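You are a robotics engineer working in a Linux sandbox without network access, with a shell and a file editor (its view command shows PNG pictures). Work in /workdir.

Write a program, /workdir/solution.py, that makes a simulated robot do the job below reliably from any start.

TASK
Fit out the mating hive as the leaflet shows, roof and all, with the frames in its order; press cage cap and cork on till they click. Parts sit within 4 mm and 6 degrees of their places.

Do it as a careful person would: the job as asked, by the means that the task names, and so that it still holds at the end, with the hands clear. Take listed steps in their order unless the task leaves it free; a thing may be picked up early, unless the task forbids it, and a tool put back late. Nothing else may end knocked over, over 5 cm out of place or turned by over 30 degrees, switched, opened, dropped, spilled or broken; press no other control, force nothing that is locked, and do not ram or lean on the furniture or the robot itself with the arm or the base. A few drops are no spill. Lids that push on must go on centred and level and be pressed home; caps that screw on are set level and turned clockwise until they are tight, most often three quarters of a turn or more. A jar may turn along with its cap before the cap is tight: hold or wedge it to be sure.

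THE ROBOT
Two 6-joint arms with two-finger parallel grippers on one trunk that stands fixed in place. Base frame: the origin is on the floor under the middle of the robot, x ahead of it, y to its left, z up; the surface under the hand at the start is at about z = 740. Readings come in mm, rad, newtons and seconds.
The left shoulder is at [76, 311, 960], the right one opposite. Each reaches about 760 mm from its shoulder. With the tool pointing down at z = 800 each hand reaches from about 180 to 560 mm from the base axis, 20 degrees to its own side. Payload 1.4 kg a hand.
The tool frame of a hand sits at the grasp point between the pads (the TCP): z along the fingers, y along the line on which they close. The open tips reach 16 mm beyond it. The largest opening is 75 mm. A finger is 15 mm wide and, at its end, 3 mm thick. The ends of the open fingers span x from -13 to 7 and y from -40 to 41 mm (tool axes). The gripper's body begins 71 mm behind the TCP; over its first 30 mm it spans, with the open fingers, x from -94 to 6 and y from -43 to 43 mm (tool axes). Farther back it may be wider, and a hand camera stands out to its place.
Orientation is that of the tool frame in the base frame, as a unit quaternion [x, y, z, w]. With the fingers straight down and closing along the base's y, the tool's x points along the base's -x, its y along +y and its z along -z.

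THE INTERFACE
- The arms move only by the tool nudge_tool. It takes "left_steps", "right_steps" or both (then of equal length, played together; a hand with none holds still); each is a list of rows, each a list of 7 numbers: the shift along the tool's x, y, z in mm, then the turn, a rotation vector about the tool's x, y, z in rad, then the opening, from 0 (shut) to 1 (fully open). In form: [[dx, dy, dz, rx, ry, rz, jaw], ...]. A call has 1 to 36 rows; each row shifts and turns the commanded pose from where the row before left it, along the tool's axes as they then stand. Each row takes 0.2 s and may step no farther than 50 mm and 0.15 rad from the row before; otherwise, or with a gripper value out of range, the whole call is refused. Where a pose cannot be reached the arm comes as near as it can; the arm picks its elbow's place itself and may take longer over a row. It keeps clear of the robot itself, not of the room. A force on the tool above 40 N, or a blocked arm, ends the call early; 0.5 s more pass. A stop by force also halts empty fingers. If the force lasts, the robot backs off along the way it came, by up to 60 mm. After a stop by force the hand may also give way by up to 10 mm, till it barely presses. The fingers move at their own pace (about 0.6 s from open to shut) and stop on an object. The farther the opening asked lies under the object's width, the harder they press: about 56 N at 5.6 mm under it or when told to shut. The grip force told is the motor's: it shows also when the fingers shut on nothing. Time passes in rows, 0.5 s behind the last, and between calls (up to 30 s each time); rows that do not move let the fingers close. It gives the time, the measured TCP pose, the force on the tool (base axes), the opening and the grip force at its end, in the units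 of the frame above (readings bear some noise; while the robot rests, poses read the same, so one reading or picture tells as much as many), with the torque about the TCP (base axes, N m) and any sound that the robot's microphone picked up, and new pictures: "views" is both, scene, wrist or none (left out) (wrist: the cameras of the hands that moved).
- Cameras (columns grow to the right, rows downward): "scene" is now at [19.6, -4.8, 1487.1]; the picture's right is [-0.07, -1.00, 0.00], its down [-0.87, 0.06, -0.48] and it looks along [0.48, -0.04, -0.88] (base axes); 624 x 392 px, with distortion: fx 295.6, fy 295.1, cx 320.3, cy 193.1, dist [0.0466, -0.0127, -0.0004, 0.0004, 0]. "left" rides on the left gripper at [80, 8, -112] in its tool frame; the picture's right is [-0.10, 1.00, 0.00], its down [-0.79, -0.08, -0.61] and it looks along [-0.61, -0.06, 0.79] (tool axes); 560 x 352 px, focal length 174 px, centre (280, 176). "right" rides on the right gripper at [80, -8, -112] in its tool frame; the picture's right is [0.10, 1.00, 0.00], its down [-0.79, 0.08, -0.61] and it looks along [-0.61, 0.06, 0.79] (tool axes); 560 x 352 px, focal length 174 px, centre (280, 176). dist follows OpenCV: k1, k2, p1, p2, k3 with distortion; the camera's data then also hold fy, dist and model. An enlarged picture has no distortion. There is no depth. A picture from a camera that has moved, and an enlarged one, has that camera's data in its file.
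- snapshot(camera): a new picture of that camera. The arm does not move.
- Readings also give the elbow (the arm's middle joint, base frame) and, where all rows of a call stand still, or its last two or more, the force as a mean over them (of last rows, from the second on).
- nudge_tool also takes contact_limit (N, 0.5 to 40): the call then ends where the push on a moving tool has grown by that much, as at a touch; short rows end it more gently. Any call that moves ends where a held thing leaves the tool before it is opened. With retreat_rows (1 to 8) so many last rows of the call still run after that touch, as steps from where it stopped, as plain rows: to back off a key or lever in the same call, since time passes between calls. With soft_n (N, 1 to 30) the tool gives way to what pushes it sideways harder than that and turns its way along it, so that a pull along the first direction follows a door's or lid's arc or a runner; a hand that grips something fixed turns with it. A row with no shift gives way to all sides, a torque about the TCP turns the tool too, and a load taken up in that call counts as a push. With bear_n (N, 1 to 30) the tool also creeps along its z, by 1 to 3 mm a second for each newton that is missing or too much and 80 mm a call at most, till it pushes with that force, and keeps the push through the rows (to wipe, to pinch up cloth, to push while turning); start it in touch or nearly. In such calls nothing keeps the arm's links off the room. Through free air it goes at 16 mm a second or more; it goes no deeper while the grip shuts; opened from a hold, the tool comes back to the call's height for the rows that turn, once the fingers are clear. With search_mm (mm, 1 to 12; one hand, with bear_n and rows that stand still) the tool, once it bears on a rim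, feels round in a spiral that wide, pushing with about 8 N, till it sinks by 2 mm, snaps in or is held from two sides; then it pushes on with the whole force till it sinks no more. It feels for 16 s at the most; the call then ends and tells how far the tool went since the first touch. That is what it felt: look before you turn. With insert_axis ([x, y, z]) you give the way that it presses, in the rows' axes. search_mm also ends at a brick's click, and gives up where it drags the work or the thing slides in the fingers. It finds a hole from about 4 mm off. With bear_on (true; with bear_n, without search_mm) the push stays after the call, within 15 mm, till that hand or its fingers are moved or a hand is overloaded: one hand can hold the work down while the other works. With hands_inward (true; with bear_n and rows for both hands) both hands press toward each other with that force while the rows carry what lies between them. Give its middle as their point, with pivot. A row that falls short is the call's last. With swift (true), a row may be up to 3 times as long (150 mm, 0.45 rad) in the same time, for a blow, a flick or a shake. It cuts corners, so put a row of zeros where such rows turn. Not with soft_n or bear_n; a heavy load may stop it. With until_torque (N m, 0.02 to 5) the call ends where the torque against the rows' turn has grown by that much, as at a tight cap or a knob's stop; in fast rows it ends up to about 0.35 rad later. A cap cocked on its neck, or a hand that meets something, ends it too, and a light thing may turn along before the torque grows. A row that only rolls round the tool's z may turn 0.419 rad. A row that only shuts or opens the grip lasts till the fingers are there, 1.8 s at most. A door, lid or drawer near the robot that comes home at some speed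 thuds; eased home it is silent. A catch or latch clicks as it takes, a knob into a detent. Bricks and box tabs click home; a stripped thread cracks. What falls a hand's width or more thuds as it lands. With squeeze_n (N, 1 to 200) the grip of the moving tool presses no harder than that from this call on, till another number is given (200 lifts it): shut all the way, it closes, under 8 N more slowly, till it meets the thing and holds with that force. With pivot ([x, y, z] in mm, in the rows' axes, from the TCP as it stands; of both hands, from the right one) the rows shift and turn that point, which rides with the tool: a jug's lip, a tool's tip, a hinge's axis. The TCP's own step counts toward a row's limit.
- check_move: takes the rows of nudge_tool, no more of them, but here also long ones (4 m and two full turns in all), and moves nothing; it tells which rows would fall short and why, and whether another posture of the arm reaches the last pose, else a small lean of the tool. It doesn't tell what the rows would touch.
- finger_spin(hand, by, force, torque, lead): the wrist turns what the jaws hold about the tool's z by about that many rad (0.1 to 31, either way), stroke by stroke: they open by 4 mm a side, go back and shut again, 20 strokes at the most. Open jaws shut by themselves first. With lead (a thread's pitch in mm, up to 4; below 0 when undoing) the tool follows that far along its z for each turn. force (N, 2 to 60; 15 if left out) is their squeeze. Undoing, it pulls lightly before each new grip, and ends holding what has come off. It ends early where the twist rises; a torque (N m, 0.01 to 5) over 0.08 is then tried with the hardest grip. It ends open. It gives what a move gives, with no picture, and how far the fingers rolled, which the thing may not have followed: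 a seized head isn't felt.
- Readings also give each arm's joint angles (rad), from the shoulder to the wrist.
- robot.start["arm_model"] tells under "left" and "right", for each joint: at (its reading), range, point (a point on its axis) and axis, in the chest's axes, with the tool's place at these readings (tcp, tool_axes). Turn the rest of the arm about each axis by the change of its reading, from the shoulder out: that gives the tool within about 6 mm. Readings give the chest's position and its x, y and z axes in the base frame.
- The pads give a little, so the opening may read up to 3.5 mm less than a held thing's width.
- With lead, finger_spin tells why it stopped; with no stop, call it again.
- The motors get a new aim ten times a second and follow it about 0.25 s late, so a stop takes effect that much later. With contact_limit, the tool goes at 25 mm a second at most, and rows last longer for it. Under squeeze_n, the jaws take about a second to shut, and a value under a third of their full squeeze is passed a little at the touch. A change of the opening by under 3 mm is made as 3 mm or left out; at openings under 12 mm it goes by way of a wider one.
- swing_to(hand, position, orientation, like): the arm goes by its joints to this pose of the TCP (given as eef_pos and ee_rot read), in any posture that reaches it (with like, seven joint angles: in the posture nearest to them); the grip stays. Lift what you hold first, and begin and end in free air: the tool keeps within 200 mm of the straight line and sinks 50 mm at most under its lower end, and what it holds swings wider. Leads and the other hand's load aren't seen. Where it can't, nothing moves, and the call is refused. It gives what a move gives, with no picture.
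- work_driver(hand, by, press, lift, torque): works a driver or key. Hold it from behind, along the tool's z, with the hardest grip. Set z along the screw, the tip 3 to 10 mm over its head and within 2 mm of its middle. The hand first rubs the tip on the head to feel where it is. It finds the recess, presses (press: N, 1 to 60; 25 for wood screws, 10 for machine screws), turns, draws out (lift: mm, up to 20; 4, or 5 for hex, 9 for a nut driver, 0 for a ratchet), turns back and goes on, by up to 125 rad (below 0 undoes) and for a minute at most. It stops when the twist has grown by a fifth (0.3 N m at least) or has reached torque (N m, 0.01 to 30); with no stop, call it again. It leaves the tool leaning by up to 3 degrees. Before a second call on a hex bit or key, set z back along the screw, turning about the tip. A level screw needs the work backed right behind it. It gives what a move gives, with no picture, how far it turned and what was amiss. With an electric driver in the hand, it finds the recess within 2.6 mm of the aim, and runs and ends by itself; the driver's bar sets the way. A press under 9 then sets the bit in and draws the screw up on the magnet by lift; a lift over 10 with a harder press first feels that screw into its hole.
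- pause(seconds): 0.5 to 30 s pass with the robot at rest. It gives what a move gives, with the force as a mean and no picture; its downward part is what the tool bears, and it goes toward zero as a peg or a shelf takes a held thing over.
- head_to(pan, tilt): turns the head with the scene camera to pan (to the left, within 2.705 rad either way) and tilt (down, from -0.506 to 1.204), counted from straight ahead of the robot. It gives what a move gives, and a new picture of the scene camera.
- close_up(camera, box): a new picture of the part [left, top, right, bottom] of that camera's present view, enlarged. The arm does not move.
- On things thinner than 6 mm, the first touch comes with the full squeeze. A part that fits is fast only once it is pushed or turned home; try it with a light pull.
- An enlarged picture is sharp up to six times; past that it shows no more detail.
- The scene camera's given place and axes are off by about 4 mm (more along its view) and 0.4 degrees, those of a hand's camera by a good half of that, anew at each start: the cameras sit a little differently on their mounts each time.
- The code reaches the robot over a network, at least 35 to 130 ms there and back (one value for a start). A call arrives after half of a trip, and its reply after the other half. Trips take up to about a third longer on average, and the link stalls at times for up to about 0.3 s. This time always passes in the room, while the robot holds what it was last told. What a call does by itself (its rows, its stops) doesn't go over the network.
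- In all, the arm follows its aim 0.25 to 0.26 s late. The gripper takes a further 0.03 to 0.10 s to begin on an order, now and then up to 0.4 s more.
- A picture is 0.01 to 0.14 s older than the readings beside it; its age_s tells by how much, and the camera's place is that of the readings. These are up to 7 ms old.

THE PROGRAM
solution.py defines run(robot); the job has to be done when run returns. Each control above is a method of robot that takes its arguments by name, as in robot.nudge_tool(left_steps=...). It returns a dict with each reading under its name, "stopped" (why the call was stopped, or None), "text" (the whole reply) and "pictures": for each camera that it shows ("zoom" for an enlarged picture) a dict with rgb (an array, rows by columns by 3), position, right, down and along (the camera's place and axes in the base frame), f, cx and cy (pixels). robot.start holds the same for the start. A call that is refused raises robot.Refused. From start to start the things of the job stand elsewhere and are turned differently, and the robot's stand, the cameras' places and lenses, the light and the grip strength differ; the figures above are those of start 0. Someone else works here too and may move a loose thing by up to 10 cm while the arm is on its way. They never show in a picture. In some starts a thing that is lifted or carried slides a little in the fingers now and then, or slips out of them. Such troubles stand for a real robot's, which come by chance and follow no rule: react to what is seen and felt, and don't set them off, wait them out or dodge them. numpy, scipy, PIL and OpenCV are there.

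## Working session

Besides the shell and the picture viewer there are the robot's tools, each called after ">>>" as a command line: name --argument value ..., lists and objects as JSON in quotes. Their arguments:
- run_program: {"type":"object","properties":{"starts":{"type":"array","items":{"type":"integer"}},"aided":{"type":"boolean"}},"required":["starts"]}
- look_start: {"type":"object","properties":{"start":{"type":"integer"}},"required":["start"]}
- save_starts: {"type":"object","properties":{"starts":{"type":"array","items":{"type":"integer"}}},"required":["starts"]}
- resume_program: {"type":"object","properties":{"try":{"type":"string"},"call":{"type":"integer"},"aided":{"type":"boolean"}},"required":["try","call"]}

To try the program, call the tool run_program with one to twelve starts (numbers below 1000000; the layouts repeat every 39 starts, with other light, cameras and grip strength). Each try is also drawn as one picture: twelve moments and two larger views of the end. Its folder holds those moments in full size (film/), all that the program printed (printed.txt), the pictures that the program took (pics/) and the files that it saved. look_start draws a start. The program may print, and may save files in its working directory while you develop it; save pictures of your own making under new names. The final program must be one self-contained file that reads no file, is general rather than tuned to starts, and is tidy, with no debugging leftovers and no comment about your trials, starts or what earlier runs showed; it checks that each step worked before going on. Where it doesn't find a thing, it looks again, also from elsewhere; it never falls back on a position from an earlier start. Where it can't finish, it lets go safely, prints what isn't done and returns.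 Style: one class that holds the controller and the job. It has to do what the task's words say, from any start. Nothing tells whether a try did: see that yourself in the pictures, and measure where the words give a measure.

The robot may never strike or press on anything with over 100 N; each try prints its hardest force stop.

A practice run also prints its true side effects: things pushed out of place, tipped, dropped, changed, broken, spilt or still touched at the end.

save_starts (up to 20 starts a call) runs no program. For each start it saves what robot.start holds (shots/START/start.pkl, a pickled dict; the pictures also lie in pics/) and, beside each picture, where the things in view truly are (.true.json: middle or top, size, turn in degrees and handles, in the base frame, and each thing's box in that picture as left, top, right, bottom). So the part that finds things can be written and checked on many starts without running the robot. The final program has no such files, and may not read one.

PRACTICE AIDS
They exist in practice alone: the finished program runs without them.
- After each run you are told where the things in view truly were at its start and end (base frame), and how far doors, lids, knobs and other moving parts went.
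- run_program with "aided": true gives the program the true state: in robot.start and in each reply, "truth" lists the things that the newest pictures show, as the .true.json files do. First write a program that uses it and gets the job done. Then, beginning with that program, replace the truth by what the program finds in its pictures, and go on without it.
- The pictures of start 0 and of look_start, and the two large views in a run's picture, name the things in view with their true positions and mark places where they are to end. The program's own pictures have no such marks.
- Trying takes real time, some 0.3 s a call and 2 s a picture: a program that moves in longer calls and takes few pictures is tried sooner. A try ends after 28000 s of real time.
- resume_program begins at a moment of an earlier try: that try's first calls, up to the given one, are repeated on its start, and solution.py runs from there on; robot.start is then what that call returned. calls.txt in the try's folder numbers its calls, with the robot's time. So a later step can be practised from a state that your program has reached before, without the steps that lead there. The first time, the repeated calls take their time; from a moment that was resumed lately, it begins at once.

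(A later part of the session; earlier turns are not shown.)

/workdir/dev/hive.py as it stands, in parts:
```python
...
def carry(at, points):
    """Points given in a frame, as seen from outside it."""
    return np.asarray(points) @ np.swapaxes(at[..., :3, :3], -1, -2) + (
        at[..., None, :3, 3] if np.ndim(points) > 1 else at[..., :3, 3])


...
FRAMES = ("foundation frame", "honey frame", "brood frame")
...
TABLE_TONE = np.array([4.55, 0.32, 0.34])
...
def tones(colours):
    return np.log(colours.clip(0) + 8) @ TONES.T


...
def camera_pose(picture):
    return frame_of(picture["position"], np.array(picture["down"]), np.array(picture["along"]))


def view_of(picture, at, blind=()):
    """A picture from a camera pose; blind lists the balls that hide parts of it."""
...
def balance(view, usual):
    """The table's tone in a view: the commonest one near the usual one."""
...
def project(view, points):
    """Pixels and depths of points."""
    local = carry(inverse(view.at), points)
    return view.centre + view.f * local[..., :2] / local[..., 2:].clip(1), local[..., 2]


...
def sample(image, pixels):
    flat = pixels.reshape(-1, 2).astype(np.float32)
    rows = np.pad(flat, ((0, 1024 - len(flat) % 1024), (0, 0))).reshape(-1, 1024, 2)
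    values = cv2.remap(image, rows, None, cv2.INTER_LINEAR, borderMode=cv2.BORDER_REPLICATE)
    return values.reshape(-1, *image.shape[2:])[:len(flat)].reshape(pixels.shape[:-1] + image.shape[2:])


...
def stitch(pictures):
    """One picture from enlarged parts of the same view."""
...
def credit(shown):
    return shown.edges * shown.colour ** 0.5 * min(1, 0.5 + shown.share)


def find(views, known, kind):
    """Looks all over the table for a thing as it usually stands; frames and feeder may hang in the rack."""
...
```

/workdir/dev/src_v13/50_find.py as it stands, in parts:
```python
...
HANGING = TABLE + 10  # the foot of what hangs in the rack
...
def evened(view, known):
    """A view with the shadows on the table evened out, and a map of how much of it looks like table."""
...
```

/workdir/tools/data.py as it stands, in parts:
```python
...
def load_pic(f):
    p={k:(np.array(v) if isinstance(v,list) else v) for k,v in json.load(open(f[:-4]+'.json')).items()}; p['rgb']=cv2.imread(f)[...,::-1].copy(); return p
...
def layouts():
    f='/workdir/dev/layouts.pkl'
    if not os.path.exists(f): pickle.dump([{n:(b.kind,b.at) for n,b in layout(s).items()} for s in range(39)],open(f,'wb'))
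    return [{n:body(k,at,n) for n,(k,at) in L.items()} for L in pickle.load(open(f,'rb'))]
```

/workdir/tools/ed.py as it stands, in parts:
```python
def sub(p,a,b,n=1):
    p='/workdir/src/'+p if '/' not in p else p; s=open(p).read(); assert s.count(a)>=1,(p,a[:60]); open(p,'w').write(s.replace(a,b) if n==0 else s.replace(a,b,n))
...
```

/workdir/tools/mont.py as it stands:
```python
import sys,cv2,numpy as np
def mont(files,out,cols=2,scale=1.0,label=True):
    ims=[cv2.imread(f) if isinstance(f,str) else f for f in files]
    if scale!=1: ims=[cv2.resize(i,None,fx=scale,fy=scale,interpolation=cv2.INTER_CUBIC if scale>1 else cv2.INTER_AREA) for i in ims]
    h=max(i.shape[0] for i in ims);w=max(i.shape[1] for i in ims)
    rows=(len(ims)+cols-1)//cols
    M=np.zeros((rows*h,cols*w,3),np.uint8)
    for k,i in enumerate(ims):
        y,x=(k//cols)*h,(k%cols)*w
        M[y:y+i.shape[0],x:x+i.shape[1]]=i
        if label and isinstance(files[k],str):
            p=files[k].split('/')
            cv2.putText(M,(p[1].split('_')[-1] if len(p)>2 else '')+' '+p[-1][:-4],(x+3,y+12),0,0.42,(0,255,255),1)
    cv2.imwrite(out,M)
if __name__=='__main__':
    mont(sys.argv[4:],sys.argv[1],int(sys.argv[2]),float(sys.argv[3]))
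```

```bash
cd /workdir; cat src/50_find.py
```

```text
# ---------------------------------------------------------------- finding things in pictures

TABLE_AREA, FAR_SIDE = ((520, 0), (350, 620)), ((900, 0), (220, 400))  # the middle and half the size of where things lie
TABLE_HALF = np.array([363, 658, 0])
HANGING = TABLE + 10  # the foot of what hangs in the rack
FAIR, SURE = 0.3, 0.52  # credits of a find


def colour_odds(tone, paint, side):
    """Log odds that a tone is that of a paint on a level or an upright face, and not background."""
    def density(middle, spread):
        return np.exp(-0.5 * (((tone - middle) / spread) ** 2).sum(-1)) / np.prod(spread, axis=-1)

    background = 0.7 * density(PAINT_TONES[0], PAINT_SPREADS[0]) + 40
    own = density(PAINT_TONES[paint] + np.multiply.outer(side, SIDE_SHADE), PAINT_SPREADS[paint])
    return np.log(own / background + 0.15).clip(max=2)


def faces(view, bodies, thing, count):
    """Points spread over what shows of a body's faces: where, their paint, and whether they are upright."""
    corners = project(view, carry(thing.at, thing.shape.hull))[0].clip(-2000, 3000)
    steps = np.arange(8 * count)[:, None] * [0.7549, 0.5698] % 1
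    rays = rays_of(view, corners.min(0) + steps * np.ptp(corners, axis=0))
    far, who, _, _ = cast(view.at[:3, 3], rays, [thing])
    rays = rays[(who == 0) & ~in_the_dark(view.at[:3, 3] + far[:, None] * rays, bodies)][:count]
    far, who, paint, normal = cast(view.at[:3, 3], rays, [thing] + [other for other in bodies if other is not thing])
    points = view.at[:3, 3] + far[:, None] * rays
    seen = (who == 0) & in_sight(view, points)
    return Record(points=points[seen], paint=paint[seen], side=normal[seen, 2] < 0.5, share=seen.sum() / max(len(rays), 1))


def balanced(values, groups):
    """A mean that falls steeply where any one group's values are low."""
    counts = np.bincount(np.array(groups, int))
    means = (np.bincount(np.array(groups, int), values) + 0.1) / (counts + 1)
    return np.prod(means ** (counts / max(len(groups), 1))) * len(groups) / (len(groups) + 3)


def proof(views, bodies, thing):
    """How well the views bear a body out: by edges and by colour (each about 0 to 1), and how much of it shows."""
    edges, runs, colours, paints, share = [], [], [], [], 0
    others = [other for other in bodies if other is not thing]
    for number, view in enumerate(views):
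        marks, face = outline(view, bodies, [thing], 120), faces(view, bodies, thing, 150)
        if len(marks.points) and len(face.points):
            beside = [cast(view.at[:3, 3], rays_of(view, marks.pixels + side * marks.across), others)[1] for side in (-3, 3)]
            own = beside[0] == beside[1]
            places, weights = crossings(view, marks, 4)
            edges += list((weights * np.exp(-0.5 * places ** 2 / (1 + (0.6 * marks.scale[:, None]) ** 2))).max(1)[own])
            runs += list(4 * number + np.round(np.arctan2(*marks.across[own].T) * 4 / np.pi) % 4)
            seen = tones(sample(view.image, project(view, face.points)[0])) - view.table
            off = (seen - PAINT_TONES[face.paint] - np.outer(face.side, SIDE_SHADE)) / PAINT_SPREADS[face.paint]
            colours += list(1 / (1 + ((off ** 2).mean(1) / 3) ** 2))
            paints += list(face.paint)
            share = max(share, face.share)
    return Record(edges=balanced(edges, runs), colour=balanced(colours, paints), share=share)


def uncovered(view, known, above):
    """A mask of the pixels that show neither the robot nor known bodies; of the rack and its frames, only above a height."""
    covered = np.ones(view.size[::-1], np.uint8)
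    covered[1:-1, 1:-1] = 0
    for thing in known:
        lowest = above if thing.kind in ("rack", *FRAMES) else 0
        for corners in (carry(thing.at, part.corners) for part in thing.shape.pieces):
            pixels, depth = project(view, corners.clip([-np.inf, -np.inf, lowest]))
            if depth.min() > 5 and corners[:, 2].max() > lowest:
                cv2.fillConvexPoly(covered, cv2.convexHull(pixels.round().astype(np.int32)), 1)
    for pixel, depth, radius in zip(*project(view, view.blind[:, :3]), view.blind[:, 3]):
        if depth > radius:
            cv2.circle(covered, tuple(int(v) for v in pixel), int(radius * view.f / depth), 1, -1)
    return 1 - cv2.dilate(covered, np.ones((5, 5), np.uint8))


def resized(view, factor):
    image = cv2.resize(view.image, None, fx=factor, fy=factor, interpolation=cv2.INTER_AREA)
    return Record(**{**vars(view), "image": image, "f": view.f * factor, "centre": (view.centre + 0.5) * factor - 0.5,
                     "size": np.array(image.shape[1::-1])})


def evened(view, known):
    """A view with the shadows on the table evened out, and a map of how much of it looks like table."""
    small = resized(view, min(1, (view.at[2, 3] - TABLE) / view.f / 3))
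    tone, free = tones(small.image) - view.table, uncovered(small, known, TABLE)
    spreads = [0.05, 0.08] * (1 - 1.5 * tone[..., :1].clip(-1.2, 0))
    weight = np.exp(-0.5 * ((tone[..., 1:] / spreads) ** 2).sum(-1)) * free * (np.abs(tone[..., 0] + 0.6) < 1)
    light, weight, free = (cv2.resize(cv2.GaussianBlur(np.float32(plane), (0, 0), 12), tuple(view.size))
                           for plane in (weight[..., None] * tone, weight, free))
    shade = light / (weight[..., None] + 0.02)
    shade *= (-shade[..., :1] * [1e3, 2.5, 2.5]).clip(0, 1)
    return Record(**{**vars(view), "image": np.float32((view.image + 8) * np.exp(-shade @ inverse(TONES).T) - 8),
                     "table_share": (weight + 0.02) / (free + 0.02)})


def unexpected(view, known):
    """A mask of the pixels that don't look like the known body that should show there."""
    pixels = np.indices(view.size[::-1]).reshape(2, -1)[::-1].T
    _, who, paint, normal = cast(view.at[:3, 3], rays_of(view, pixels), known)
    off = (tones(view.image).reshape(-1, 3) - view.table - tone_of(paint, normal)) / PAINT_SPREADS[paint]
    odd = np.uint8((who >= 0) & ((off ** 2).mean(1) > 2.5)).reshape(view.size[::-1])
    return cv2.dilate(cv2.erode(odd, np.ones((3, 3), np.uint8)), np.ones((11, 11), np.uint8)) * uncovered(view, [], 0)


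def heights_at(places, known):
    """The level of the table, or of the known body on it, at some places."""
    eye = np.r_[places.mean(0), 2e4]
    return (eye[2] - cast(eye, unit(np.c_[places, np.full(len(places), TABLE + 50)] - eye), known)[0]).clip(TABLE)


def heap_of(thing, known):
    """The room that a lost thing may take up, lying on the table or on known bodies."""
    ground = heights_at(middle_of(thing)[:2] + list(product(range(-60, 61, 20), repeat=2)), known).max()
    return body("heap", pose((*middle_of(thing)[:2], ground + min(2 * np.linalg.norm(thing.shape.half), 90))))


def landing_heights(kind, known, near, reach):
    """A function that tells how far above the table a thing would come to lie, in an attitude and at some spots."""
    ends, size = SHAPES[kind].edges[:, :2], int(max(reach) + np.linalg.norm(SHAPES[kind].half)) // 3 + 4
    cells = np.indices((2 * size, 2 * size)).reshape(2, -1).T
    relief = cv2.erode(np.float32(heights_at(near + 3 * (cells - size), known)).reshape(2 * size, -1), np.ones((3, 3), np.uint8))
    dice = np.random.default_rng(0)
    ends, shares = ends[dice.integers(len(ends), size=50)], dice.uniform(size=(50, 1))
    own = np.r_[dice.permutation(SHAPES[kind].hull)[:16], shares * ends[:, 0] + (1 - shares) * ends[:, 1]]

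    def landing(turned, spots):
        points = carry(turned, own)
        row, column = (np.int32((points[:, k, None] + spots[:, k] - near[k]) / 3 + size + 0.5) for k in (0, 1))
        return (relief[row, column] - points[:, 2:]).max(0).clip(0)
    return landing


def clues(view, known, top, spots, fallen):
    """A coarse copy of a view, with its tones and its edges by direction; blank where a thing can't show."""
    small = resized(view, min(1, 0.7 * np.median(np.linalg.norm(spots - view.at[:3, 3], axis=1)) / view.f))
    small.free = uncovered(small, known, top) | (unexpected(small, known) if fallen else 0)
    small.tone = np.float32(tones(small.image) - view.table)
    gx, gy = (cv2.Sobel(small.tone * np.float32([1, 2, 2]), -1, *order) / 4 for order in ((1, 0), (0, 1)))
    xx, yy, xy = (gx * gx).sum(-1), (gy * gy).sum(-1), (gx * gy).sum(-1)
    strength, angle = np.sqrt(xx + yy), np.arctan2(2 * xy, xx - yy)
    strength = strength ** 2 / (strength ** 2 + 0.015) * small.free
    small.edges = [strength * np.exp(3 * np.cos(angle - k * np.float32(np.pi / 4)) - 3) for k in range(8)]
    return small


def candidates(view, known, kind, rests, near, reach, fallen):
    """The poses, resting in one of the given ways within reach of a place, in the order in which they suit a view.

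    A fallen thing may lie on known bodies.
    """
    form = SHAPES[kind]
    radius, middle = np.linalg.norm(form.half), carry(rests[0], form.middle)
    step = np.clip(radius / 11, 3, 9)
    spots = np.array(list(product(*[np.arange(c - r, c + r + 1, step) for c, r in zip(near, reach)], [0])))
    pixels, depth = project(view, spots + middle)
    border = radius * view.f / depth.clip(40)[:, None] / 2
    open_table = (sample(view.table_share, pixels) > 0.15) & (gaps(np.c_[spots + middle, 0 * depth], known, 1.0) > 0)
    spots = spots[(depth > 40) & ((pixels > -border) & (pixels < view.size + border)).all(1) & (open_table | fallen | (radius > 70))]
    if not len(spots):
        return
    small = clues(view, known, carry(rests[0], form.hull)[:, 2].max() - 8, spots + middle, fallen)
    landing = fallen and landing_heights(kind, known, near, reach)
    disc = cv2.getStructuringElement(cv2.MORPH_ELLIPSE, (int(0.6 * step) * 2 + 1,) * 2)
    maps = [cv2.blur(cv2.dilate(edge, disc), (3, 3)) for edge in small.edges]
    clutter = 0.12 + 0.8 * np.mean(maps, axis=0)
    maps = [2 * (edge - clutter) * small.free for edge in maps]
    paints = sorted({part.paint for part in form.pieces})
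    maps += [0.5 * colour_odds(small.tone, paint, side) * small.free for paint in paints for side in (0, 1)]
    maps, (height, width) = np.array(maps, np.float32).ravel(), small.free.shape
    lens = np.array([[small.f, 0, small.centre[0] + 0.5], [0, small.f, small.centre[1] + 0.5], [0, 0, 1]])
    lens, eye, found = lens @ view.at[:3, :3].T, view.at[:3, 3], []
    sight = eye - spots - middle
    cells = np.round(unit(sight)[:, :2] / 0.35) @ [1, 100]
    for rest in rests:
        sweep = full_turn(kind, rest)
        yaws = np.linspace(0, sweep, int(np.ceil(sweep * radius / step / 1.5)), endpoint=False)
        patterns = {}
        for cell in np.unique(cells):
            here = spots[cells == cell]
            toward = unit(sight[cells == cell].mean(0))
            for yaw in yaws:
                key = round(wrap(np.arctan2(toward[1], toward[0]) - yaw) / 0.4), round(np.arcsin(toward[2]) / 0.25)
                if key not in patterns:
                    patterns[key] = pattern(kind, rest, key[0] * 0.4, key[1] * 0.25)
                marks, face = patterns[key]
                turned = spin(Z, yaw)
                if fallen:
                    here[:, 2] = landing(turned @ rest, here)
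                base = np.float32((here - eye) @ lens.T)
                ends = project(small, carry(turned, np.array([marks[0], marks[0] + marks[1]])) + here.mean(0))[0]
                layer = np.r_[np.round(np.arctan2(*(ends[1] - ends[0]).T[::-1]) * 8 / np.pi + 4) % 8,
                              8 + 2 * np.searchsorted(paints, face.paint) + face.side].astype(np.int32)
                own = np.float32(carry(turned, np.r_[marks[0], face.points]) @ lens.T)
                nearness = 1 / np.maximum(own[:, 2:] + base[:, 2], 1)
                column, row = (((own[:, k, None] + base[:, k]) * nearness).clip(0, size - 1).astype(np.int32)
                               for k, size in enumerate((width, height)))
                score = maps.take(row * width + column + (layer * height * width)[:, None]).mean(0)
                for _ in range(3):
                    peak = here[score.argmax()].copy()
                    found.append((score.max(), peak, turned @ rest))
                    score[np.abs(here[:, 0] - peak[0]) + np.abs(here[:, 1] - peak[1]) < 4 * step] = 0
    best = []
    for score, spot, turned in sorted(found, key=lambda entry: -entry[0])[:300]:
        at = pose(spot) @ turned
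        if score > 0.02 and all(mismatch(kind, at, other) > 2.5 * step for other in best):
            if fits_in(kind, at, known, 2 * step) and (not fallen or is_propped(body(kind, at), known, 1.6 * step)):
                best.append(at)
                yield at


def is_propped(thing, known, near):
    """Whether a thing's weight falls between the points at which it comes near the table and the known things."""
    def edge_points(other):
        ends = carry(other.at, other.shape.edges[:, :2])
        return np.pad(np.linspace(ends[:, 0], ends[:, 1], 12).reshape(-1, 3), ((0, 0), (0, 1)))

    own = edge_points(thing)
    touching = [own[(gaps(own, known, 2.0 * near) < near) | (own[:, 2] < TABLE + near)]]
    touching += [points[gaps(points, [thing], 2.0 * near) < near] for points in map(edge_points, known)]
    levers = np.concatenate(touching)[:, :3] - carry(thing.at, thing.shape.centroid)
    return (levers @ carry(spin(Z, np.arange(16) * np.pi / 8), X).T).max(0, initial=-np.inf).min() > -near


def fits_in(kind, at, known, overlap):
    """Whether a thing in a pose reaches no farther than so much into the known things."""
    form = SHAPES[kind]
    core = (form.middles + (form.halves - overlap).clip(0) * np.array(list(product((-1, 0, 1), repeat=3)))[:, None]).reshape(-1, 3)
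    return (gaps(np.c_[carry(at, core), np.zeros(len(core))], known, 1.0) < -overlap / 3).mean() < 0.08


def pattern(kind, rest, azimuth, elevation):
    """Some edge points (with their directions) and face points of a resting thing, as seen from a direction."""
    thing = body(kind, rest)
    toward = np.array([np.cos(azimuth) * np.cos(elevation), np.sin(azimuth) * np.cos(elevation), np.sin(elevation)])
    view = Record(at=frame_of(carry(rest, thing.shape.middle) + 700 * toward, np.cross(toward, [0.01, 0, 1]), -toward),
                  f=1400, centre=np.full(2, 1000.0), size=np.full(2, 2000), blind=np.zeros((0, 4)))
    marks = outline(view, [thing], [thing], 60)
    some = np.linspace(0, len(marks.points) - 1, 40).astype(int)
    return (marks.points[some], marks.tangents[some]), faces(view, [thing], thing, 24)


def mismatch(kind, first, second):
    """How far the corners of a thing lie apart in two poses, allowing for its symmetry."""
    hull = SHAPES[kind].hull
    return np.linalg.norm(carry(first @ likenesses(kind), hull) - carry(second, hull), axis=-1).max(-1).min()


def on_table(thing, shift, turn):
    """The play of a thing that may slide and turn on its support."""
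    return [thing], freedoms(pose(carry(thing.at, thing.shape.middle)), [shift, shift, 0, 0, 0, turn])


def in_the_air(thing, shift, turn):
    """The play of a thing that may also be tilted or raised."""
    return [thing], freedoms(pose(middle_of(thing)), [shift] * 3 + [turn] * 3)


def tried(views, known, kind, at, play, turn, likelihood=1.0):
    """A thing fitted to views from a first pose, with its proof; None if there is no room for it there.

    The first view tells where it is, for the others may be off by a little.
    """
    thing, views = body(kind, at), [Record(**vars(view)) for view in views]
    leeway = [([view], freedoms(view.at, [4, 4, 3, 0, 0, 0])) for view in views[1:]]
    fit(views, known + [thing], [thing], [play(thing, 4, turn), *leeway], stages=(0, 1))
    thing.proof = proof(views, known + [thing], thing)
    thing.proof.edges *= likelihood
    return thing if fits_in(kind, thing.at, known, 6) and corners_of(thing)[:, 2].min() > TABLE - 4 else None


def search(views, known, kind, rests, near, reach, fallen=False):
    """The best supported pose of a thing near a place, with its proof; None if nothing there resembles it."""
    views, found = [evened(view, known) for view in views], []
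    for view in views:
        for rank, at in zip(range(16), candidates(view, known, kind, rests, near, reach, fallen)):
            if rank > 4 and found and credit(best_of(found).proof) > SURE:
                break
            plays = [(on_table, 5 / np.linalg.norm(SHAPES[kind].half), 1), (in_the_air, 7 * DEG, 0.9)][:1 + fallen]
            for thing in filter(None, (tried(views, known, kind, at, *play) for play in plays)):
                thing.proof.edges *= 0.7 if fallen and not is_propped(thing, known, 3) else 1
                found.append(thing)
    return best_of(found)


def best_of(finds):
    return max(filter(None, finds), key=lambda thing: credit(thing.proof), default=None)


def credit(shown):
    return shown.edges * shown.colour ** 0.5 * min(1, 0.5 + shown.share)


def find(views, known, kind):
    """Looks all over the table for a thing as it usually stands; frames and feeder may hang in the rack."""
    frames = [thing.at[:2, 3] for thing in known if thing.kind in FRAMES and not thing.base]
    row = (np.mean(frames, axis=0), (125, 125)) if frames else TABLE_AREA
    if kind in FRAMES:
        top = search(views, known, kind + " top", [pose(HANGING * Z)], *row)
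        return top and Record(**vars(body(kind, top.at)), proof=top.proof)
    for rack in (thing for thing in known if thing.kind == "rack" and kind == "feeder"):
        found = search(views, known, kind, [pose(HANGING * Z)], rack.at[:2, 3], (130, 130))
        if found and credit(found.proof) > FAIR and (np.abs(carry(inverse(rack.at), found.at[:3, 3])[:2]) < [115, 25]).all():
            return found
    return search(views, known, kind, rests_of(kind)[:1], *{"rack": row, "leaflet": FAR_SIDE}.get(kind, TABLE_AREA))


def find_table(view):
    """The lines (outward normal and offset) that bound the table's top, whose outline parts the colours best."""
    sides = np.array([X, Y, -X, -Y])
    outward = np.repeat(sides, 30, axis=0)
    rim = (outward + np.cross(Z, outward) * np.tile(np.linspace(-0.95, 0.95, 30), 4)[:, None]) * TABLE_HALF
    places = np.array(list(product(range(450, 820, 6), range(-240, 241, 6), [TABLE], np.arange(-4, 5, 2) * DEG)))
    tops = pose(places[:, :3], np.outer(places[:, 3], Z))
    inner, outer = (tones(sample(view.image, project(view, carry(tops, rim + off * outward))[0])) for off in (-8, 8))
    top = tops[np.linalg.norm((inner - outer) * [1, 3, 3], axis=-1).clip(max=0.5).mean(1).argmax()]
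    normals = sides @ top[:3, :3].T
    return np.c_[normals[:, :2], -normals @ top[:3, 3] - np.abs(sides) @ TABLE_HALF]


def visible(view, bodies, points):
    offsets = points - view.at[:3, 3]
    return in_sight(view, points) & (cast(view.at[:3, 3], unit(offsets), bodies)[0] > np.linalg.norm(offsets, axis=1) - 1)


def sharpness(view, bodies, points):
    """How well (0 to 1) a view would show small things at some points."""
    return visible(view, bodies, points) * (1.3 * view.f / np.linalg.norm(points - view.at[:3, 3], axis=1)).clip(max=1)


def choose_viewpoint(arm, points, needs, obstacles, heaps, dice):
    """The tool pose from which a hand's camera shows the neediest points best, and its merit."""
    tips = dice.uniform((220, -600, 850), (660, 600, 1040), (4000, 3))
    azimuths = np.arctan2(*(tips - shoulder(arm.hand)).T[1::-1])
    tools = (pose(tips) @ spin(Z, azimuths) @ spin(Y, np.pi - dice.uniform(-0.3, 0.8, len(tips)))
             @ spin(Z, dice.uniform(-1.6, 1.6, len(tips))))
    tools = tools[solve(arm.hand, tools)[1] > 0.25][:600]
    hands = carry_balls(tools, hand_balls(arm.hand, arm.opening))
    balls = np.concatenate([hands, arm_balls(arm.hand, solve(arm.hand, tools)[0])[:, 3:]], 1)
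    clear = np.flatnonzero((gaps(balls, obstacles, 50.0).min(1) > 45) & (gaps(balls, heaps).min(1) > 10) & (off_robot(balls) > 25))
    views = [Record(**{**vars(arm.lens), "at": tools[k] @ arm.mount, "blind": hands[k, :2 * len(FINGER)]}) for k in clear]
    likely = np.argsort([-needs @ sharpness(view, [], points) for view in views])[:60]
    merit, best = max((needs @ sharpness(views[k], obstacles, points), k) for k in likely)
    return Record(arm=arm, tool=tools[clear[best]], merit=merit)
```

```bash
cd /workdir; sed -n 1,125p src/30_shapes.py; ls runs/037_start228/pics | head -30
```

```text
# ---------------------------------------------------------------- shapes of the things
# A shape is a list of convex pieces. Its origin lies in the middle of its foot.

# Lightness and two hues of a face that looks up, counted from the table's; then how much each varies.
COLOURS = {
    "table": (0, 0, 0, 0.22, 0.035, 0.04), "yellow": (0.45, -0.18, 0.13, 0.33, 0.05, 0.09),
    "wood": (0.45, -0.09, -0.05, 0.22, 0.035, 0.045), "ply": (0.46, -0.14, -0.1, 0.22, 0.035, 0.04),
    "oak": (0.22, -0.03, 0.01, 0.25, 0.04, 0.05), "dark": (-0.45, 0.01, -0.1, 0.3, 0.07, 0.08),
    "comb": (-0.5, 0, 0.15, 0.4, 0.1, 0.12), "green": (0, -0.8, -0.25, 0.4, 0.2, 0.07),
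    "white": (0.7, -0.28, -0.29, 0.33, 0.04, 0.05), "red": (-0.1, 0.63, -0.01, 0.22, 0.22, 0.11),
    "cork": (0.43, -0.08, -0.04, 0.17, 0.035, 0.045), "steel": (0.33, -0.21, -0.22, 0.42, 0.09, 0.11),
    "zinc": (0.32, -0.32, -0.33, 0.25, 0.04, 0.05), "paper": (0.7, -0.26, -0.26, 0.3, 0.04, 0.05),
    "lemon": (0.5, -0.16, 0.35, 0.16, 0.05, 0.12), "orange": (0.17, 0.42, 0.29, 0.16, 0.13, 0.13),
    "brown": (-0.38, 0.03, -0.05, 0.22, 0.05, 0.06), "black": (-1.0, -0.05, -0.1, 0.55, 0.15, 0.15)}
SIDE_SHADE = np.array([-0.45, 0.07, 0.09])
PAINT = {name: number for number, name in enumerate(COLOURS)}


def piece(corners, colour):
    corners = np.array(corners, float)
    equations = ConvexHull(corners).equations
    planes = equations[np.unique(equations.round(4) + 0.0, axis=0, return_index=True)[1]]
    touches = np.abs(corners @ planes[:, :3].T + planes[:, 3]) < 0.01
    edges = [(corners[i], corners[j], *planes[touches[i] & touches[j], :3][:2])
             for i in range(len(corners)) for j in range(i) if (touches[i] & touches[j]).sum() > 1]
    low, high = corners.min(0), corners.max(0)
    return Record(corners=corners, planes=planes, edges=np.array(edges), paint=PAINT[colour],
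                  middle=(low + high) / 2, half=(high - low) / 2, round=len(corners) > 16)


def block(xs, ys, zs, colour):
    return [piece(list(product(*[(-v, v) if np.isscalar(v) else v for v in (xs, ys)], zs)), colour)]


def pair(xs, ys, zs, colour, axis):
    """A block and its mirror image across an axis."""
    first = block(xs, ys, zs, colour)
    return first + [piece(first[0].corners * (1 - 2 * axis), colour)]


def drum(rings, colour):
    angles = np.arange(20) * 18 * DEG
    return [piece([(r * np.cos(a), r * np.sin(a), z) for z, r in rings for a in angles], colour)]


def sheet(xs, ys, zs, hole_xs, hole_ys, colour):
    """A board with a square hole."""
    return (block((xs[0], hole_xs[0]), ys, zs, colour) + block((hole_xs[1], xs[1]), ys, zs, colour)
            + block(hole_xs, (ys[0], hole_ys[0]), zs, colour) + block(hole_xs, (hole_ys[1], ys[1]), zs, colour))


def comb_frame(label):
    return (block(9.5, 73, (84, 94), "wood") + block(9.5, 53, (0, 8), "wood") + block(7, 53, (8, 84), "comb")
            + pair(9.5, (53, 59), (0, 84), "wood", Y) + block(9, 34.5, (94, 94.1), label))


def shape(pieces):
    corners = np.concatenate([p.corners for p in pieces])
    low, high = corners.min(0), corners.max(0)
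    centroid = np.average([p.middle for p in pieces], 0, [p.half.prod() for p in pieces])
    return Record(pieces=pieces, edges=np.concatenate([p.edges for p in pieces]), centroid=centroid,
                  hull=corners[ConvexHull(corners).vertices], middle=(low + high) / 2, half=(high - low) / 2,
                  middles=np.array([p.middle for p in pieces]), halves=np.array([p.half for p in pieces]),
                  round=np.array([p.round for p in pieces]))


TEETH = [(x - 5.5, x + 5.5) for x in -97.7 + 35.1 * np.arange(5)] + [(101, 104.6)]
CAGE_SLOT, CORK_HOLE, PLY = (-27.8, -38.0), (74.0, 38.2), 6.0

SHAPES = {name: shape(pieces) for name, pieces in {
    "box": (block(119, 80, (16, 28), "yellow") + block(46, 80, (0, 6), "oak")
            + pair((46, 119), 80, (0, 16), "yellow", X) + pair((104.6, 119), 80, (28, 135), "yellow", X)
            + pair(104.6, (74.5, 80), (121, 135), "yellow", Y) + block(104.6, (65.5, 80), (28, 121), "yellow")
            + block(104.6, (-80, -65.5), (39, 121), "yellow") + pair((30, 104.6), (-80, -65.5), (28, 39), "yellow", X)
            + pair((34, 48), (-89, -86.5), (19, 62.5), "oak", X) + pair((41.4, 48), (-86.5, -80), (19, 62.5), "oak", X)
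            + [tooth for xs in TEETH for tooth in pair(xs, (65.8, 74.5), (121, 129), "steel", Y)]),
    "guard": (block(40, (-4, 0), (0, 56), "steel") + block(6, (-26, -4), (38, 56), "steel")
              + [piece([(x + 4.2 * np.cos(a), y, 8 + 4.2 * np.sin(a)) for a in np.arange(0.5, 8) * np.pi / 4
                        for y in (-4.1, 0.1)], "black") for x in range(-24, 25, 12)]),
    "landing board": block(45, 39.5, (0, 9), "wood") + block(7, (-37, -23), (9, 26), "wood"),
    "foundation frame": comb_frame("lemon"),
    "brood frame": comb_frame("brown"),
    "honey frame": comb_frame("orange"),
    "feeder": (pair((19.5, 23), 58, (0, 94), "green", X) + pair(19.5, (54.5, 58), (0, 94), "green", Y)
               + pair(23, (58, 73), (84, 94), "green", Y) + block(19.5, 54.5, (0, 3), "green")),
    "float": block(17, 52, (0, 7.5), "oak") + drum([(7.5, 5.7), (84, 5.7)], "wood"),
    "crown board": (pair(119, (72.5, 80), (PLY, 30), "wood", Y) + pair((111.5, 119), 72.5, (PLY, 30), "wood", X)
                    + block(111.5, 5.5, (PLY, 28), "wood")
                    + sheet((-119, 119), (-80, 0), (0, PLY), CAGE_SLOT[0] + np.array([-6.5, 6.5]),
                            CAGE_SLOT[1] + np.array([-17.8, 17.8]), "ply")
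                    + sheet((-119, 119), (0, 80), (0, PLY), CORK_HOLE[0] + np.array([-12.5, 12.5]),
                            CORK_HOLE[1] + np.array([-12.5, 12.5]), "ply")),
    "cage": block(6, 17, (0, 56), "white") + block(9, 20, (56, 65), "white") + drum([(65, 5.7), (73, 5.7)], "white"),
    "cap": drum([(0, 9.5), (12, 9.5)], "red"),
    "cork": drum([(0, 12), (8, 12)], "cork") + drum([(8, 17.9), (22, 17.9), (24, 16.6)], "cork"),
    "roof": (block(129, 90, (0, 42), "yellow") + block(129.5, 90.5, (42, 45), "zinc")
             + block(59, 8.5, (45, 66), "wood")),
    "rack": (block(125, 74, (0, 6), "dark") + pair(125, (63, 74), (84, 94), "dark", Y)
             + pair((115, 125), (63, 74), (6, 84), "dark", X) + pair((115, 125), (-74, -63), (6, 84), "dark", X)),
    "parts block": (block(50, 45, (0, 24), "dark") + block(41, (19, 25), (24, 24.1), "black")
                    + block(18.5, (-26.5, -13), (24, 24.1), "black")),
    "leaflet": [piece([(x, *corner) for x in (-210, 210) for corner in ((0, 0), (0, 297), (239, 121))], "paper")],
    "apron": block(60, (-200, -80), (0, 100), "table"),
    "hand": (block((-95, 15), 48, (-110, -50), "dark") + block((-40, 10), 30, (-50, 16), "dark")
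             + block((0, 105), 28, (-140, -95), "dark") + block((-90, 0), 45, (-280, -110), "dark")),
    "berth": block(205, 165, (0, 100), "table"),
    "heap": block(90, 90, (-300, 0), "dark"),
    "robot": (block((-200, 196), 416, (872, 888), "dark") + pair((-20, 140), (220, 380), (888, 1000), "dark", Y)
              + block((-80, 70), 70, (888, 1600), "dark") + block((-200, 160), 440, (820, 888), "dark")),
}.items()}
FRAMES = ("foundation frame", "honey frame", "brood frame")
SHAPES |= {kind + " top": shape([part for part in SHAPES[kind].pieces if part.middle[2] > 84]) for kind in FRAMES}

SYMMETRY = {"box": 1, "guard": 1, "landing board": 1, "crown board": 1, "leaflet": 1, "parts block": 1, "cap": 24, "cork": 24}


def likenesses(kind):
    """The turns about its own upright axis that leave a thing as it was."""
    count = SYMMETRY.get(kind, 2)
    return spin(Z, np.arange(count) * 2 * np.pi / count)


def nearest(kind, at, other):
    """Of the poses in which a thing looks the same, the one that is turned most like another pose."""
    alike = at @ likenesses(kind)
000_left.json
000_left.png
000_right.json
000_right.png
000_scene.json
000_scene.png
004_scene.json
004_scene.png
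005_zoom.json
005_zoom.png
006_zoom.json
006_zoom.png
007_zoom.json
007_zoom.png
008_zoom.json
008_zoom.png
009_zoom.json
009_zoom.png
010_zoom.json
010_zoom.png
013_left.json
013_left.png
014_left.json
014_left.png
015_zoom.json
015_zoom.png
019_right.json
019_right.png
020_right.json
020_right.png
```

```bash
cd /workdir; cat tools/data.py | head -60; python3 - <<'EOF'
import cv2,numpy as np
a=[cv2.imread(f'runs/037_start{s}/pics/{n:03d}_zoom.png') for s in (228,233) for n in (5,6)]
cv2.imwrite('/tmp/m.png',np.vstack([np.hstack(a[:2]),np.hstack(a[2:])]))
EOF
```

```text
import sys; sys.path[:0]=['/workdir/dev','/workdir/tools']
import pickle,glob,json,time,os
import hive
from hive import *
from mont import mont
np.set_printoptions(precision=2,suppress=True,linewidth=170)
KIND={'hive box':'box','mouse guard':'guard','frame feeder':'feeder','feeder float':'float','queen cage':'cage','cage cap':'cap','feed cork':'cork','hive roof':'roof','frame rack':'rack'}
def true_body(t):
    k=KIND.get(t['name'],t['name'])
    if k not in SHAPES: return None
    S=SHAPES[k]; R=spin(Z,t['yaw']*DEG)@spin(X,t['tilt']*DEG if k=='guard' else 0)
    at=pose(t['centre'])@R@pose(-S.middle)
    if k=='leaflet': return body(k,pose(np.r_[t['centre'][:2],740])@spin(Z,t['yaw']*DEG)@pose([0,-3.5,0],[-26.8*DEG,0,0]))
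    if t['tilt']==0: at[2,3]=t['foot_top_z'][0]
    elif k=='guard' and t['tilt']==60: at[2,3]-=carry(at,S.hull)[:,2].min()-740
    return body(k,at)
def true_bodies(lists):
    out=[]
    for L in lists:
        for t in L or []:
            b=true_body(t)
            if b is None: continue
            if any(o.kind==b.kind and (b.kind!='brood frame' or np.linalg.norm(o.at[:3,3]-b.at[:3,3])<15) for o in out): continue
            if any(o.kind==b.kind for o in out): b.name+=' 2'
            out.append(b)
    return out
def shots_truth(s): return [json.load(open(f))['things'] for f in glob.glob(f'/workdir/shots/{s%39}/pics/*.true.json')]
def load_pic(f):
    p={k:(np.array(v) if isinstance(v,list) else v) for k,v in json.load(open(f[:-4]+'.json')).items()}; p['rgb']=cv2.imread(f)[...,::-1].copy(); return p
SETS={int(d.split('start')[1]):d for d in sorted(glob.glob('/workdir/runs/010_*')+glob.glob('/workdir/runs/013_*'))}
def load(s):
    d=SETS[s]; f=d+'/data.pkl'; D=pickle.load(open(f,'rb')) if os.path.exists(f) else dict(wrist=[],scene=dict(truth=[]))
    D['mosaic']=stitch([load_pic(d+'/pics/%03d_zoom.png'%k) for k in range(4,10)])
    D['bodies']=true_bodies([D['scene']['truth']]+shots_truth(s)+[w[2]['truth'] for w in D['wrist']]+[D.get('leaf',{}).get('truth')])
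    return D
def read(r,h):
    return pose(r[h+'_eef_pos'],Rotation.from_quat(r[h+'_ee_rot']).as_rotvec())
def diff(A,B): return np.r_[B[:3,3]-A[:3,3],turn_of(B@inverse(A))/DEG]
def draw(v,bodies,wanted=None,k=1,col=(255,255,0),crop=None):
    im=cv2.resize(v.image[...,::-1].clip(0,255).astype(np.uint8),None,fx=k,fy=k,interpolation=cv2.INTER_CUBIC)
    if not bodies: return im
    px=(outline(v,bodies,wanted or bodies,300).pixels+0.5)*k-0.5
    for u in px.round().astype(int): im[u[1]:u[1]+1,u[0]:u[0]+1]=col
    if crop and len(px):
        lo=np.maximum(px.min(0)-crop,0).astype(int); hi=(px.max(0)+crop).astype(int); im=im[lo[1]:hi[1],lo[0]:hi[0]]
    return im
FLAT=lambda b,s=3,a=1.5:freedoms(pose(b.at[:3,3]),[s,s,0,0,0,a*DEG])
def fitted_views(s,D=None):
    D=D or load(s); HF=pickle.load(open('/workdir/dev/headfit.pkl','rb')); WF=pickle.load(open('/workdir/dev/wristfit.pkl','rb'))
    B=[body(k,at,n) for k,n,at in HF[s][1]]; V=[view_of(D['mosaic'],HF[s][0])]; V[0].cam='scene'
    for (h,T,r),w in zip(D['wrist'],WF[s] if s!=12 else []):
        V.append(view_of(r['pictures'][h],w[3],carry_balls(w[2],hand_balls(h,75))+[0,0,0,3])); V[-1].cam=h
    for v in V: v.table=balance(v,TABLE_TONE)
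    return B,V
def rays_of(v,px): return unit(np.c_[(px-v.centre)/v.f,np.ones(len(px))])@v.at[:3,:3].T

def layout(s):
    B=true_bodies(shots_truth(s)) if s not in SETS else load(s)['bodies']
    W={b.name.replace('brood frame 2','second brood frame'):b for b in B}
    for n,b in W.items(): b.name=n
```

View /tmp/m.png

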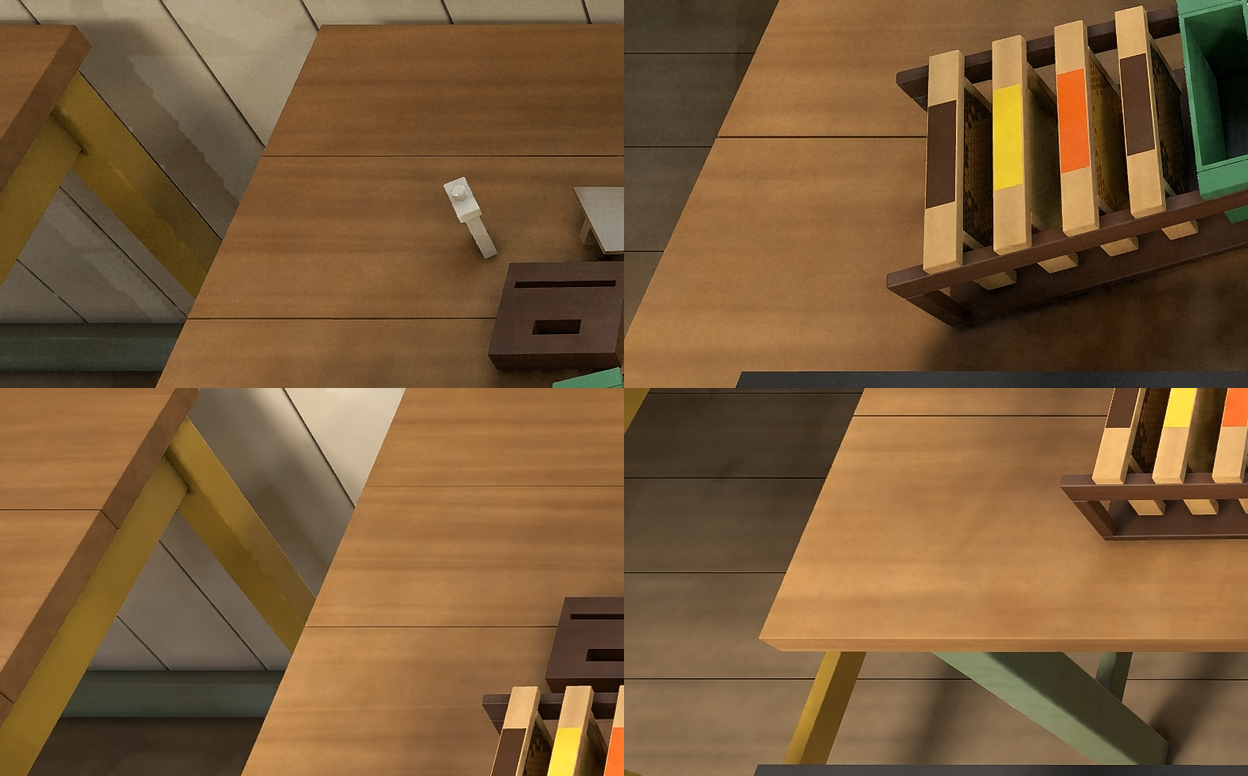

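```bash
cd /workdir/tools; cat sur.py | head -40; sed -n 60,80p data.py; ls -d ../runs/03* | wc -l; ls ../runs/037_start228/pics/00[4-9]* ../runs/037_start228/pics/01[0-3]*; cat ../runs/037_start228/calls.txt | head -14 | cut -c1-150
```

```text
"support of the bystanders in recorded looks"
from rp import *
for a in sys.argv[1:]:
    run,lo,hi,st=a.split(':'); out=[]
    LL=[(n,L) for n,L in looks(run).items() if L['hand'] and int(lo)<=n<=int(hi)][::int(st)]
    for n,L in LL:
        m=Replay(run,L); r=m.go()
        for name,(sh,c) in r.borne.items():
            t=m.things[name]
            if not t.base and c>25 and sh<.25 and t is not m.arms[L['hand']].held:
                tr=true_of(L,t); out.append('%d %s %.2f/%d all%.2f e%s'%(n,name[:5],sh,c,support(r),'%.0f'%np.linalg.norm(tr['centre']-middle_of(t)) if tr else '?'))
    print(run,len(LL),' | '.join(out))
    for n,b in W.items(): b.name=n
    return W
def layouts():
    f='/workdir/dev/layouts.pkl'
    if not os.path.exists(f): pickle.dump([{n:(b.kind,b.at) for n,b in layout(s).items()} for s in range(39)],open(f,'wb'))
    return [{n:body(k,at,n) for n,(k,at) in L.items()} for L in pickle.load(open(f,'rb'))]
60
../runs/037_start228/pics/004_scene.json
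../runs/037_start228/pics/004_scene.png
../runs/037_start228/pics/005_zoom.json
../runs/037_start228/pics/005_zoom.png
../runs/037_start228/pics/006_zoom.json
../runs/037_start228/pics/006_zoom.png
../runs/037_start228/pics/007_zoom.json
../runs/037_start228/pics/007_zoom.png
../runs/037_start228/pics/008_zoom.json
../runs/037_start228/pics/008_zoom.png
../runs/037_start228/pics/009_zoom.json
../runs/037_start228/pics/009_zoom.png
../runs/037_start228/pics/010_zoom.json
../runs/037_start228/pics/010_zoom.png
../runs/037_start228/pics/013_left.json
../runs/037_start228/pics/013_left.png
1 4.8 s nudge_tool
2 8.2 s nudge_tool
3 9.3 s head_to
4 9.4 s close_up
5 9.4 s close_up
6 9.5 s close_up
7 9.6 s close_up
8 9.7 s close_up
9 9.8 s close_up
10 38.5 s nudge_tool
11 38.6 s snapshot
12 38.8 s snapshot
13 39.1 s close_up
14 57.6 s nudge_tool
```

```bash
cd /workdir/tools; cat > frm.py <<'EOF'
"frames found in the first overview: right identity?"
from data import *
LAY=layouts()
def sharp_of(run):
    z=sorted(glob.glob(run+'/pics/*_zoom.png'))[:6]; sc=sorted(glob.glob(run+'/pics/*_scene.png'))[1]
    v=view_of(stitch([load_pic(f) for f in z]),camera_pose(load_pic(sc))); v.table=balance(v,TABLE_TONE); return v
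if __name__=='__main__':
  for run in sys.argv[1:]:
    k=int(run.split('start')[1])%39; v=sharp_of(run); known=[]; out=[]
    for name in ("foundation frame","honey frame","brood frame","brood frame"):
        t=find([v],known,name)
        if not t: out.append('none'); continue
        tr=min((b for b in LAY[k].values() if b.kind in FRAMES),key=lambda b:np.linalg.norm((b.at-t.at)[:3,3]))
        px=project(v,carry(t.at,np.array(list(product((-4,0,4),range(-25,26,5),[94])))))[0]
        out.append('%s%s %.2f %s'%('' if tr.kind==name else '**',name[:3],credit(t.proof),np.median(tones(sample(v.image,px))-v.table,axis=0)))
        known.append(t)
    print(run[-12:],' | '.join(out),flush=True)
EOF
export OMP_NUM_THREADS=1; time python3 frm.py ../runs/037_start2{28,33,31}
```

```text
037_start228 fou 0.39 [ 0.54 -0.17  0.47] | **hon 0.39 [-0.45  0.06 -0.04] | bro 0.39 [-0.31  0.05 -0.07] | **bro 0.17 [0.2  0.45 0.46]
037_start233 fou 0.45 [ 0.5  -0.22  0.29] | **hon 0.46 [-0.48  0.08 -0.03] | bro 0.48 [-0.53  0.07 -0.06] | **bro 0.22 [0.1  0.42 0.36]
037_start231 fou 0.44 [ 0.54 -0.23  0.26] | hon 0.54 [0.1  0.41 0.35] | bro 0.61 [-0.49  0.1  -0.01] | bro 0.55 [-0.56  0.09 -0.03]
real	0m12.957s
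user	0m12.720s
sys	0m0.757s
```

```bash
cd /workdir; cat > /tmp/e6.py <<'EOF'
import sys; sys.path[:0]=['/workdir/tools','/workdir']
from ed import *
sub('50_find.py','''    views, found = [evened(view, known) for view in views], []
''','''    views, found = [evened(view, known, 0 if rests[0][2, 3] == HANGING else 1) for view in views], []
''')
sub('50_find.py','''def evened(view, known):
    """A view with the shadows on the table evened out, and a map of how much of it looks like table."""''','''def evened(view, known, degree):
    """A view with the shadows on the table evened out to some degree, and a map of how much of it looks like table."""''')
sub('50_find.py','''    shade = light / (weight[..., None] + 0.02)''','''    shade = degree * light / (weight[..., None] + 0.02)''')
EOF
python3 /tmp/e6.py; python3 build.py; cd tools; export OMP_NUM_THREADS=1; (python3 frm.py ../runs/037* ../runs/036* > /tmp/a.txt &); python3 frm.py ../runs/035* ../runs/034* > /tmp/b.txt; sleep 5; cat /tmp/a.txt /tmp/b.txt
```

```text
037_start196 fou 0.59 [ 0.34 -0.17  0.43] | hon 0.57 [0.01 0.46 0.43] | bro 0.59 [-0.57  0.04 -0.05] | bro 0.58 [-0.64  0.06 -0.02]
037_start200 fou 0.62 [ 0.41 -0.16  0.46] | hon 0.58 [0.11 0.44 0.37] | bro 0.66 [-0.47  0.05 -0.08] | bro 0.60 [-0.53  0.06 -0.05]
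037_start204 fou 0.60 [ 0.46 -0.16  0.45] | hon 0.62 [0.08 0.46 0.39] | bro 0.66 [-0.42  0.04 -0.08] | bro 0.63 [-0.41  0.05 -0.06]
037_start211 fou 0.57 [ 0.22 -0.15  0.45] | hon 0.47 [-0.11  0.47  0.39] | bro 0.57 [-0.72  0.07 -0.04] | bro 0.48 [-0.73  0.05 -0.07]
037_start222 fou 0.59 [ 0.3  -0.16  0.47] | hon 0.64 [-0.02  0.46  0.48] | bro 0.57 [-0.54  0.07 -0.03] | bro 0.56 [-0.72  0.09  0.01]
037_start228 fou 0.63 [ 0.54 -0.17  0.47] | hon 0.59 [0.2  0.45 0.46] | bro 0.62 [-0.45  0.06 -0.04] | bro 0.57 [-0.31  0.05 -0.07]
037_start231 fou 0.56 [ 0.54 -0.23  0.26] | hon 0.58 [0.1  0.41 0.35] | bro 0.62 [-0.49  0.1  -0.01] | bro 0.59 [-0.56  0.09 -0.03]
037_start233 fou 0.58 [ 0.5  -0.22  0.29] | hon 0.57 [0.1  0.42 0.36] | bro 0.63 [-0.48  0.08 -0.03] | bro 0.51 [-0.53  0.07 -0.06]
036_start183 fou 0.59 [ 0.26 -0.15  0.44] | hon 0.62 [-0.05  0.46  0.43] | bro 0.60 [-0.53  0.07 -0.06] | bro 0.54 [-0.76  0.08 -0.02]
036_start185 fou 0.58 [ 0.47 -0.17  0.43] | hon 0.62 [0.16 0.42 0.35] | bro 0.64 [-0.49  0.04 -0.05] | bro 0.56 [-0.43  0.04 -0.08]
036_start186 fou 0.53 [ 0.32 -0.16  0.43] | hon 0.56 [-0.02  0.47  0.45] | bro 0.61 [-0.56  0.06 -0.04] | bro 0.55 [-0.66  0.08 -0.02]
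036_start188 fou 0.62 [ 0.61 -0.18  0.4 ] | hon 0.60 [0.3  0.41 0.32] | bro 0.66 [-0.24  0.03 -0.1 ] | bro 0.64 [-0.32  0.04 -0.08]
036_start189 fou 0.51 [ 0.59 -0.3   0.23] | hon 0.61 [0.27 0.27 0.23] | bro 0.65 [-0.4   0.06 -0.05] | bro 0.58 [-0.3   0.06 -0.07]
036_start190 fou 0.62 [ 0.49 -0.18  0.41] | hon 0.64 [0.16 0.42 0.35] | bro 0.68 [-0.4   0.04 -0.08] | bro 0.64 [-0.44  0.03 -0.09]
036_start192 fou 0.45 [ 0.54 -0.29  0.11] | hon 0.57 [0.15 0.31 0.23] | bro 0.64 [-0.5   0.07 -0.05] | bro 0.61 [-0.43  0.08 -0.04]
036_start193 fou 0.61 [ 0.42 -0.16  0.44] | hon 0.64 [0.16 0.44 0.38] | bro 0.66 [-0.32  0.05 -0.08] | bro 0.57 [-0.68  0.06 -0.04]
035_start164 fou 0.54 [ 0.43 -0.18  0.38] | hon 0.50 [-0.03  0.46  0.43] | bro 0.61 [-0.43  0.07 -0.05] | bro 0.51 [-0.61  0.06 -0.06]
035_start166 fou 0.59 [ 0.56 -0.23  0.35] | hon 0.62 [0.16 0.42 0.34] | bro 0.67 [-0.28  0.03 -0.08] | bro 0.58 [-0.47  0.03 -0.08]
035_start167 fou 0.61 [ 0.49 -0.24  0.36] | hon 0.63 [0.21 0.31 0.27] | bro 0.64 [-0.29  0.05 -0.09] | bro 0.61 [-0.52  0.06 -0.04]
035_start168 fou 0.61 [ 0.46 -0.18  0.43] | hon 0.56 [0.08 0.45 0.44] | bro 0.66 [-0.47  0.05 -0.05] | bro 0.54 [-0.47  0.04 -0.07]
035_start173 fou 0.61 [ 0.43 -0.16  0.46] | hon 0.57 [0.05 0.47 0.44] | bro 0.62 [-0.57  0.06 -0.04] | bro 0.56 [-0.56  0.05 -0.06]
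035_start174 fou 0.59 [ 0.43 -0.18  0.41] | hon 0.56 [0.07 0.43 0.42] | bro 0.62 [-0.47  0.05 -0.07] | bro 0.62 [-0.57  0.06 -0.03]
035_start175 fou 0.57 [ 0.35 -0.15  0.45] | hon 0.58 [-0.03  0.47  0.4 ] | bro 0.65 [-0.46  0.04 -0.08] | bro 0.60 [-0.55  0.06 -0.04]
035_start178 fou 0.53 [ 0.18 -0.15  0.47] | hon 0.55 [-0.09  0.48  0.46] | bro 0.60 [-0.55  0.04 -0.05] | bro 0.57 [-0.75  0.07 -0.01]
034_start118 fou 0.55 [ 0.24 -0.14  0.45] | hon 0.53 [-0.08  0.47  0.4 ] | bro 0.58 [-0.65  0.06 -0.06] | bro 0.58 [-0.68  0.06 -0.05]
034_start121 fou 0.56 [ 0.36 -0.18  0.38] | hon 0.58 [0.06 0.39 0.31] | bro 0.60 [-0.61  0.07 -0.04] | bro 0.59 [-0.49  0.05 -0.07]
034_start122 fou 0.63 [ 0.41 -0.15  0.47] | hon 0.61 [0.04 0.48 0.46] | bro 0.67 [-0.51  0.06 -0.05] | bro 0.63 [-0.62  0.07 -0.03]
034_start123 fou 0.60 [ 0.32 -0.16  0.44] | hon 0.56 [-0.11  0.47  0.43] | bro 0.59 [-0.63  0.05 -0.05] | bro 0.55 [-0.72  0.04 -0.05]
034_start124 fou 0.63 [ 0.44 -0.16  0.44] | hon 0.50 [0.06 0.47 0.42] | bro 0.62 [-0.5   0.06 -0.03] | bro 0.52 [-0.54  0.05 -0.05]
034_start126 fou 0.60 [ 0.56 -0.16  0.44] | hon 0.65 [0.14 0.46 0.42] | bro 0.66 [-0.42  0.03 -0.06] | bro 0.60 [-0.42  0.06 -0.04]
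034_start132 fou 0.61 [ 0.37 -0.18  0.39] | hon 0.62 [0.12 0.34 0.28] | bro 0.61 [-0.63  0.09 -0.02] | bro 0.55 [-0.4   0.07 -0.07]
034_start133 fou 0.62 [ 0.3  -0.16  0.43] | hon 0.49 [-0.09  0.46  0.4 ] | bro 0.58 [-0.64  0.05 -0.04] | bro 0.49 [-0.66  0.03 -0.05]
```

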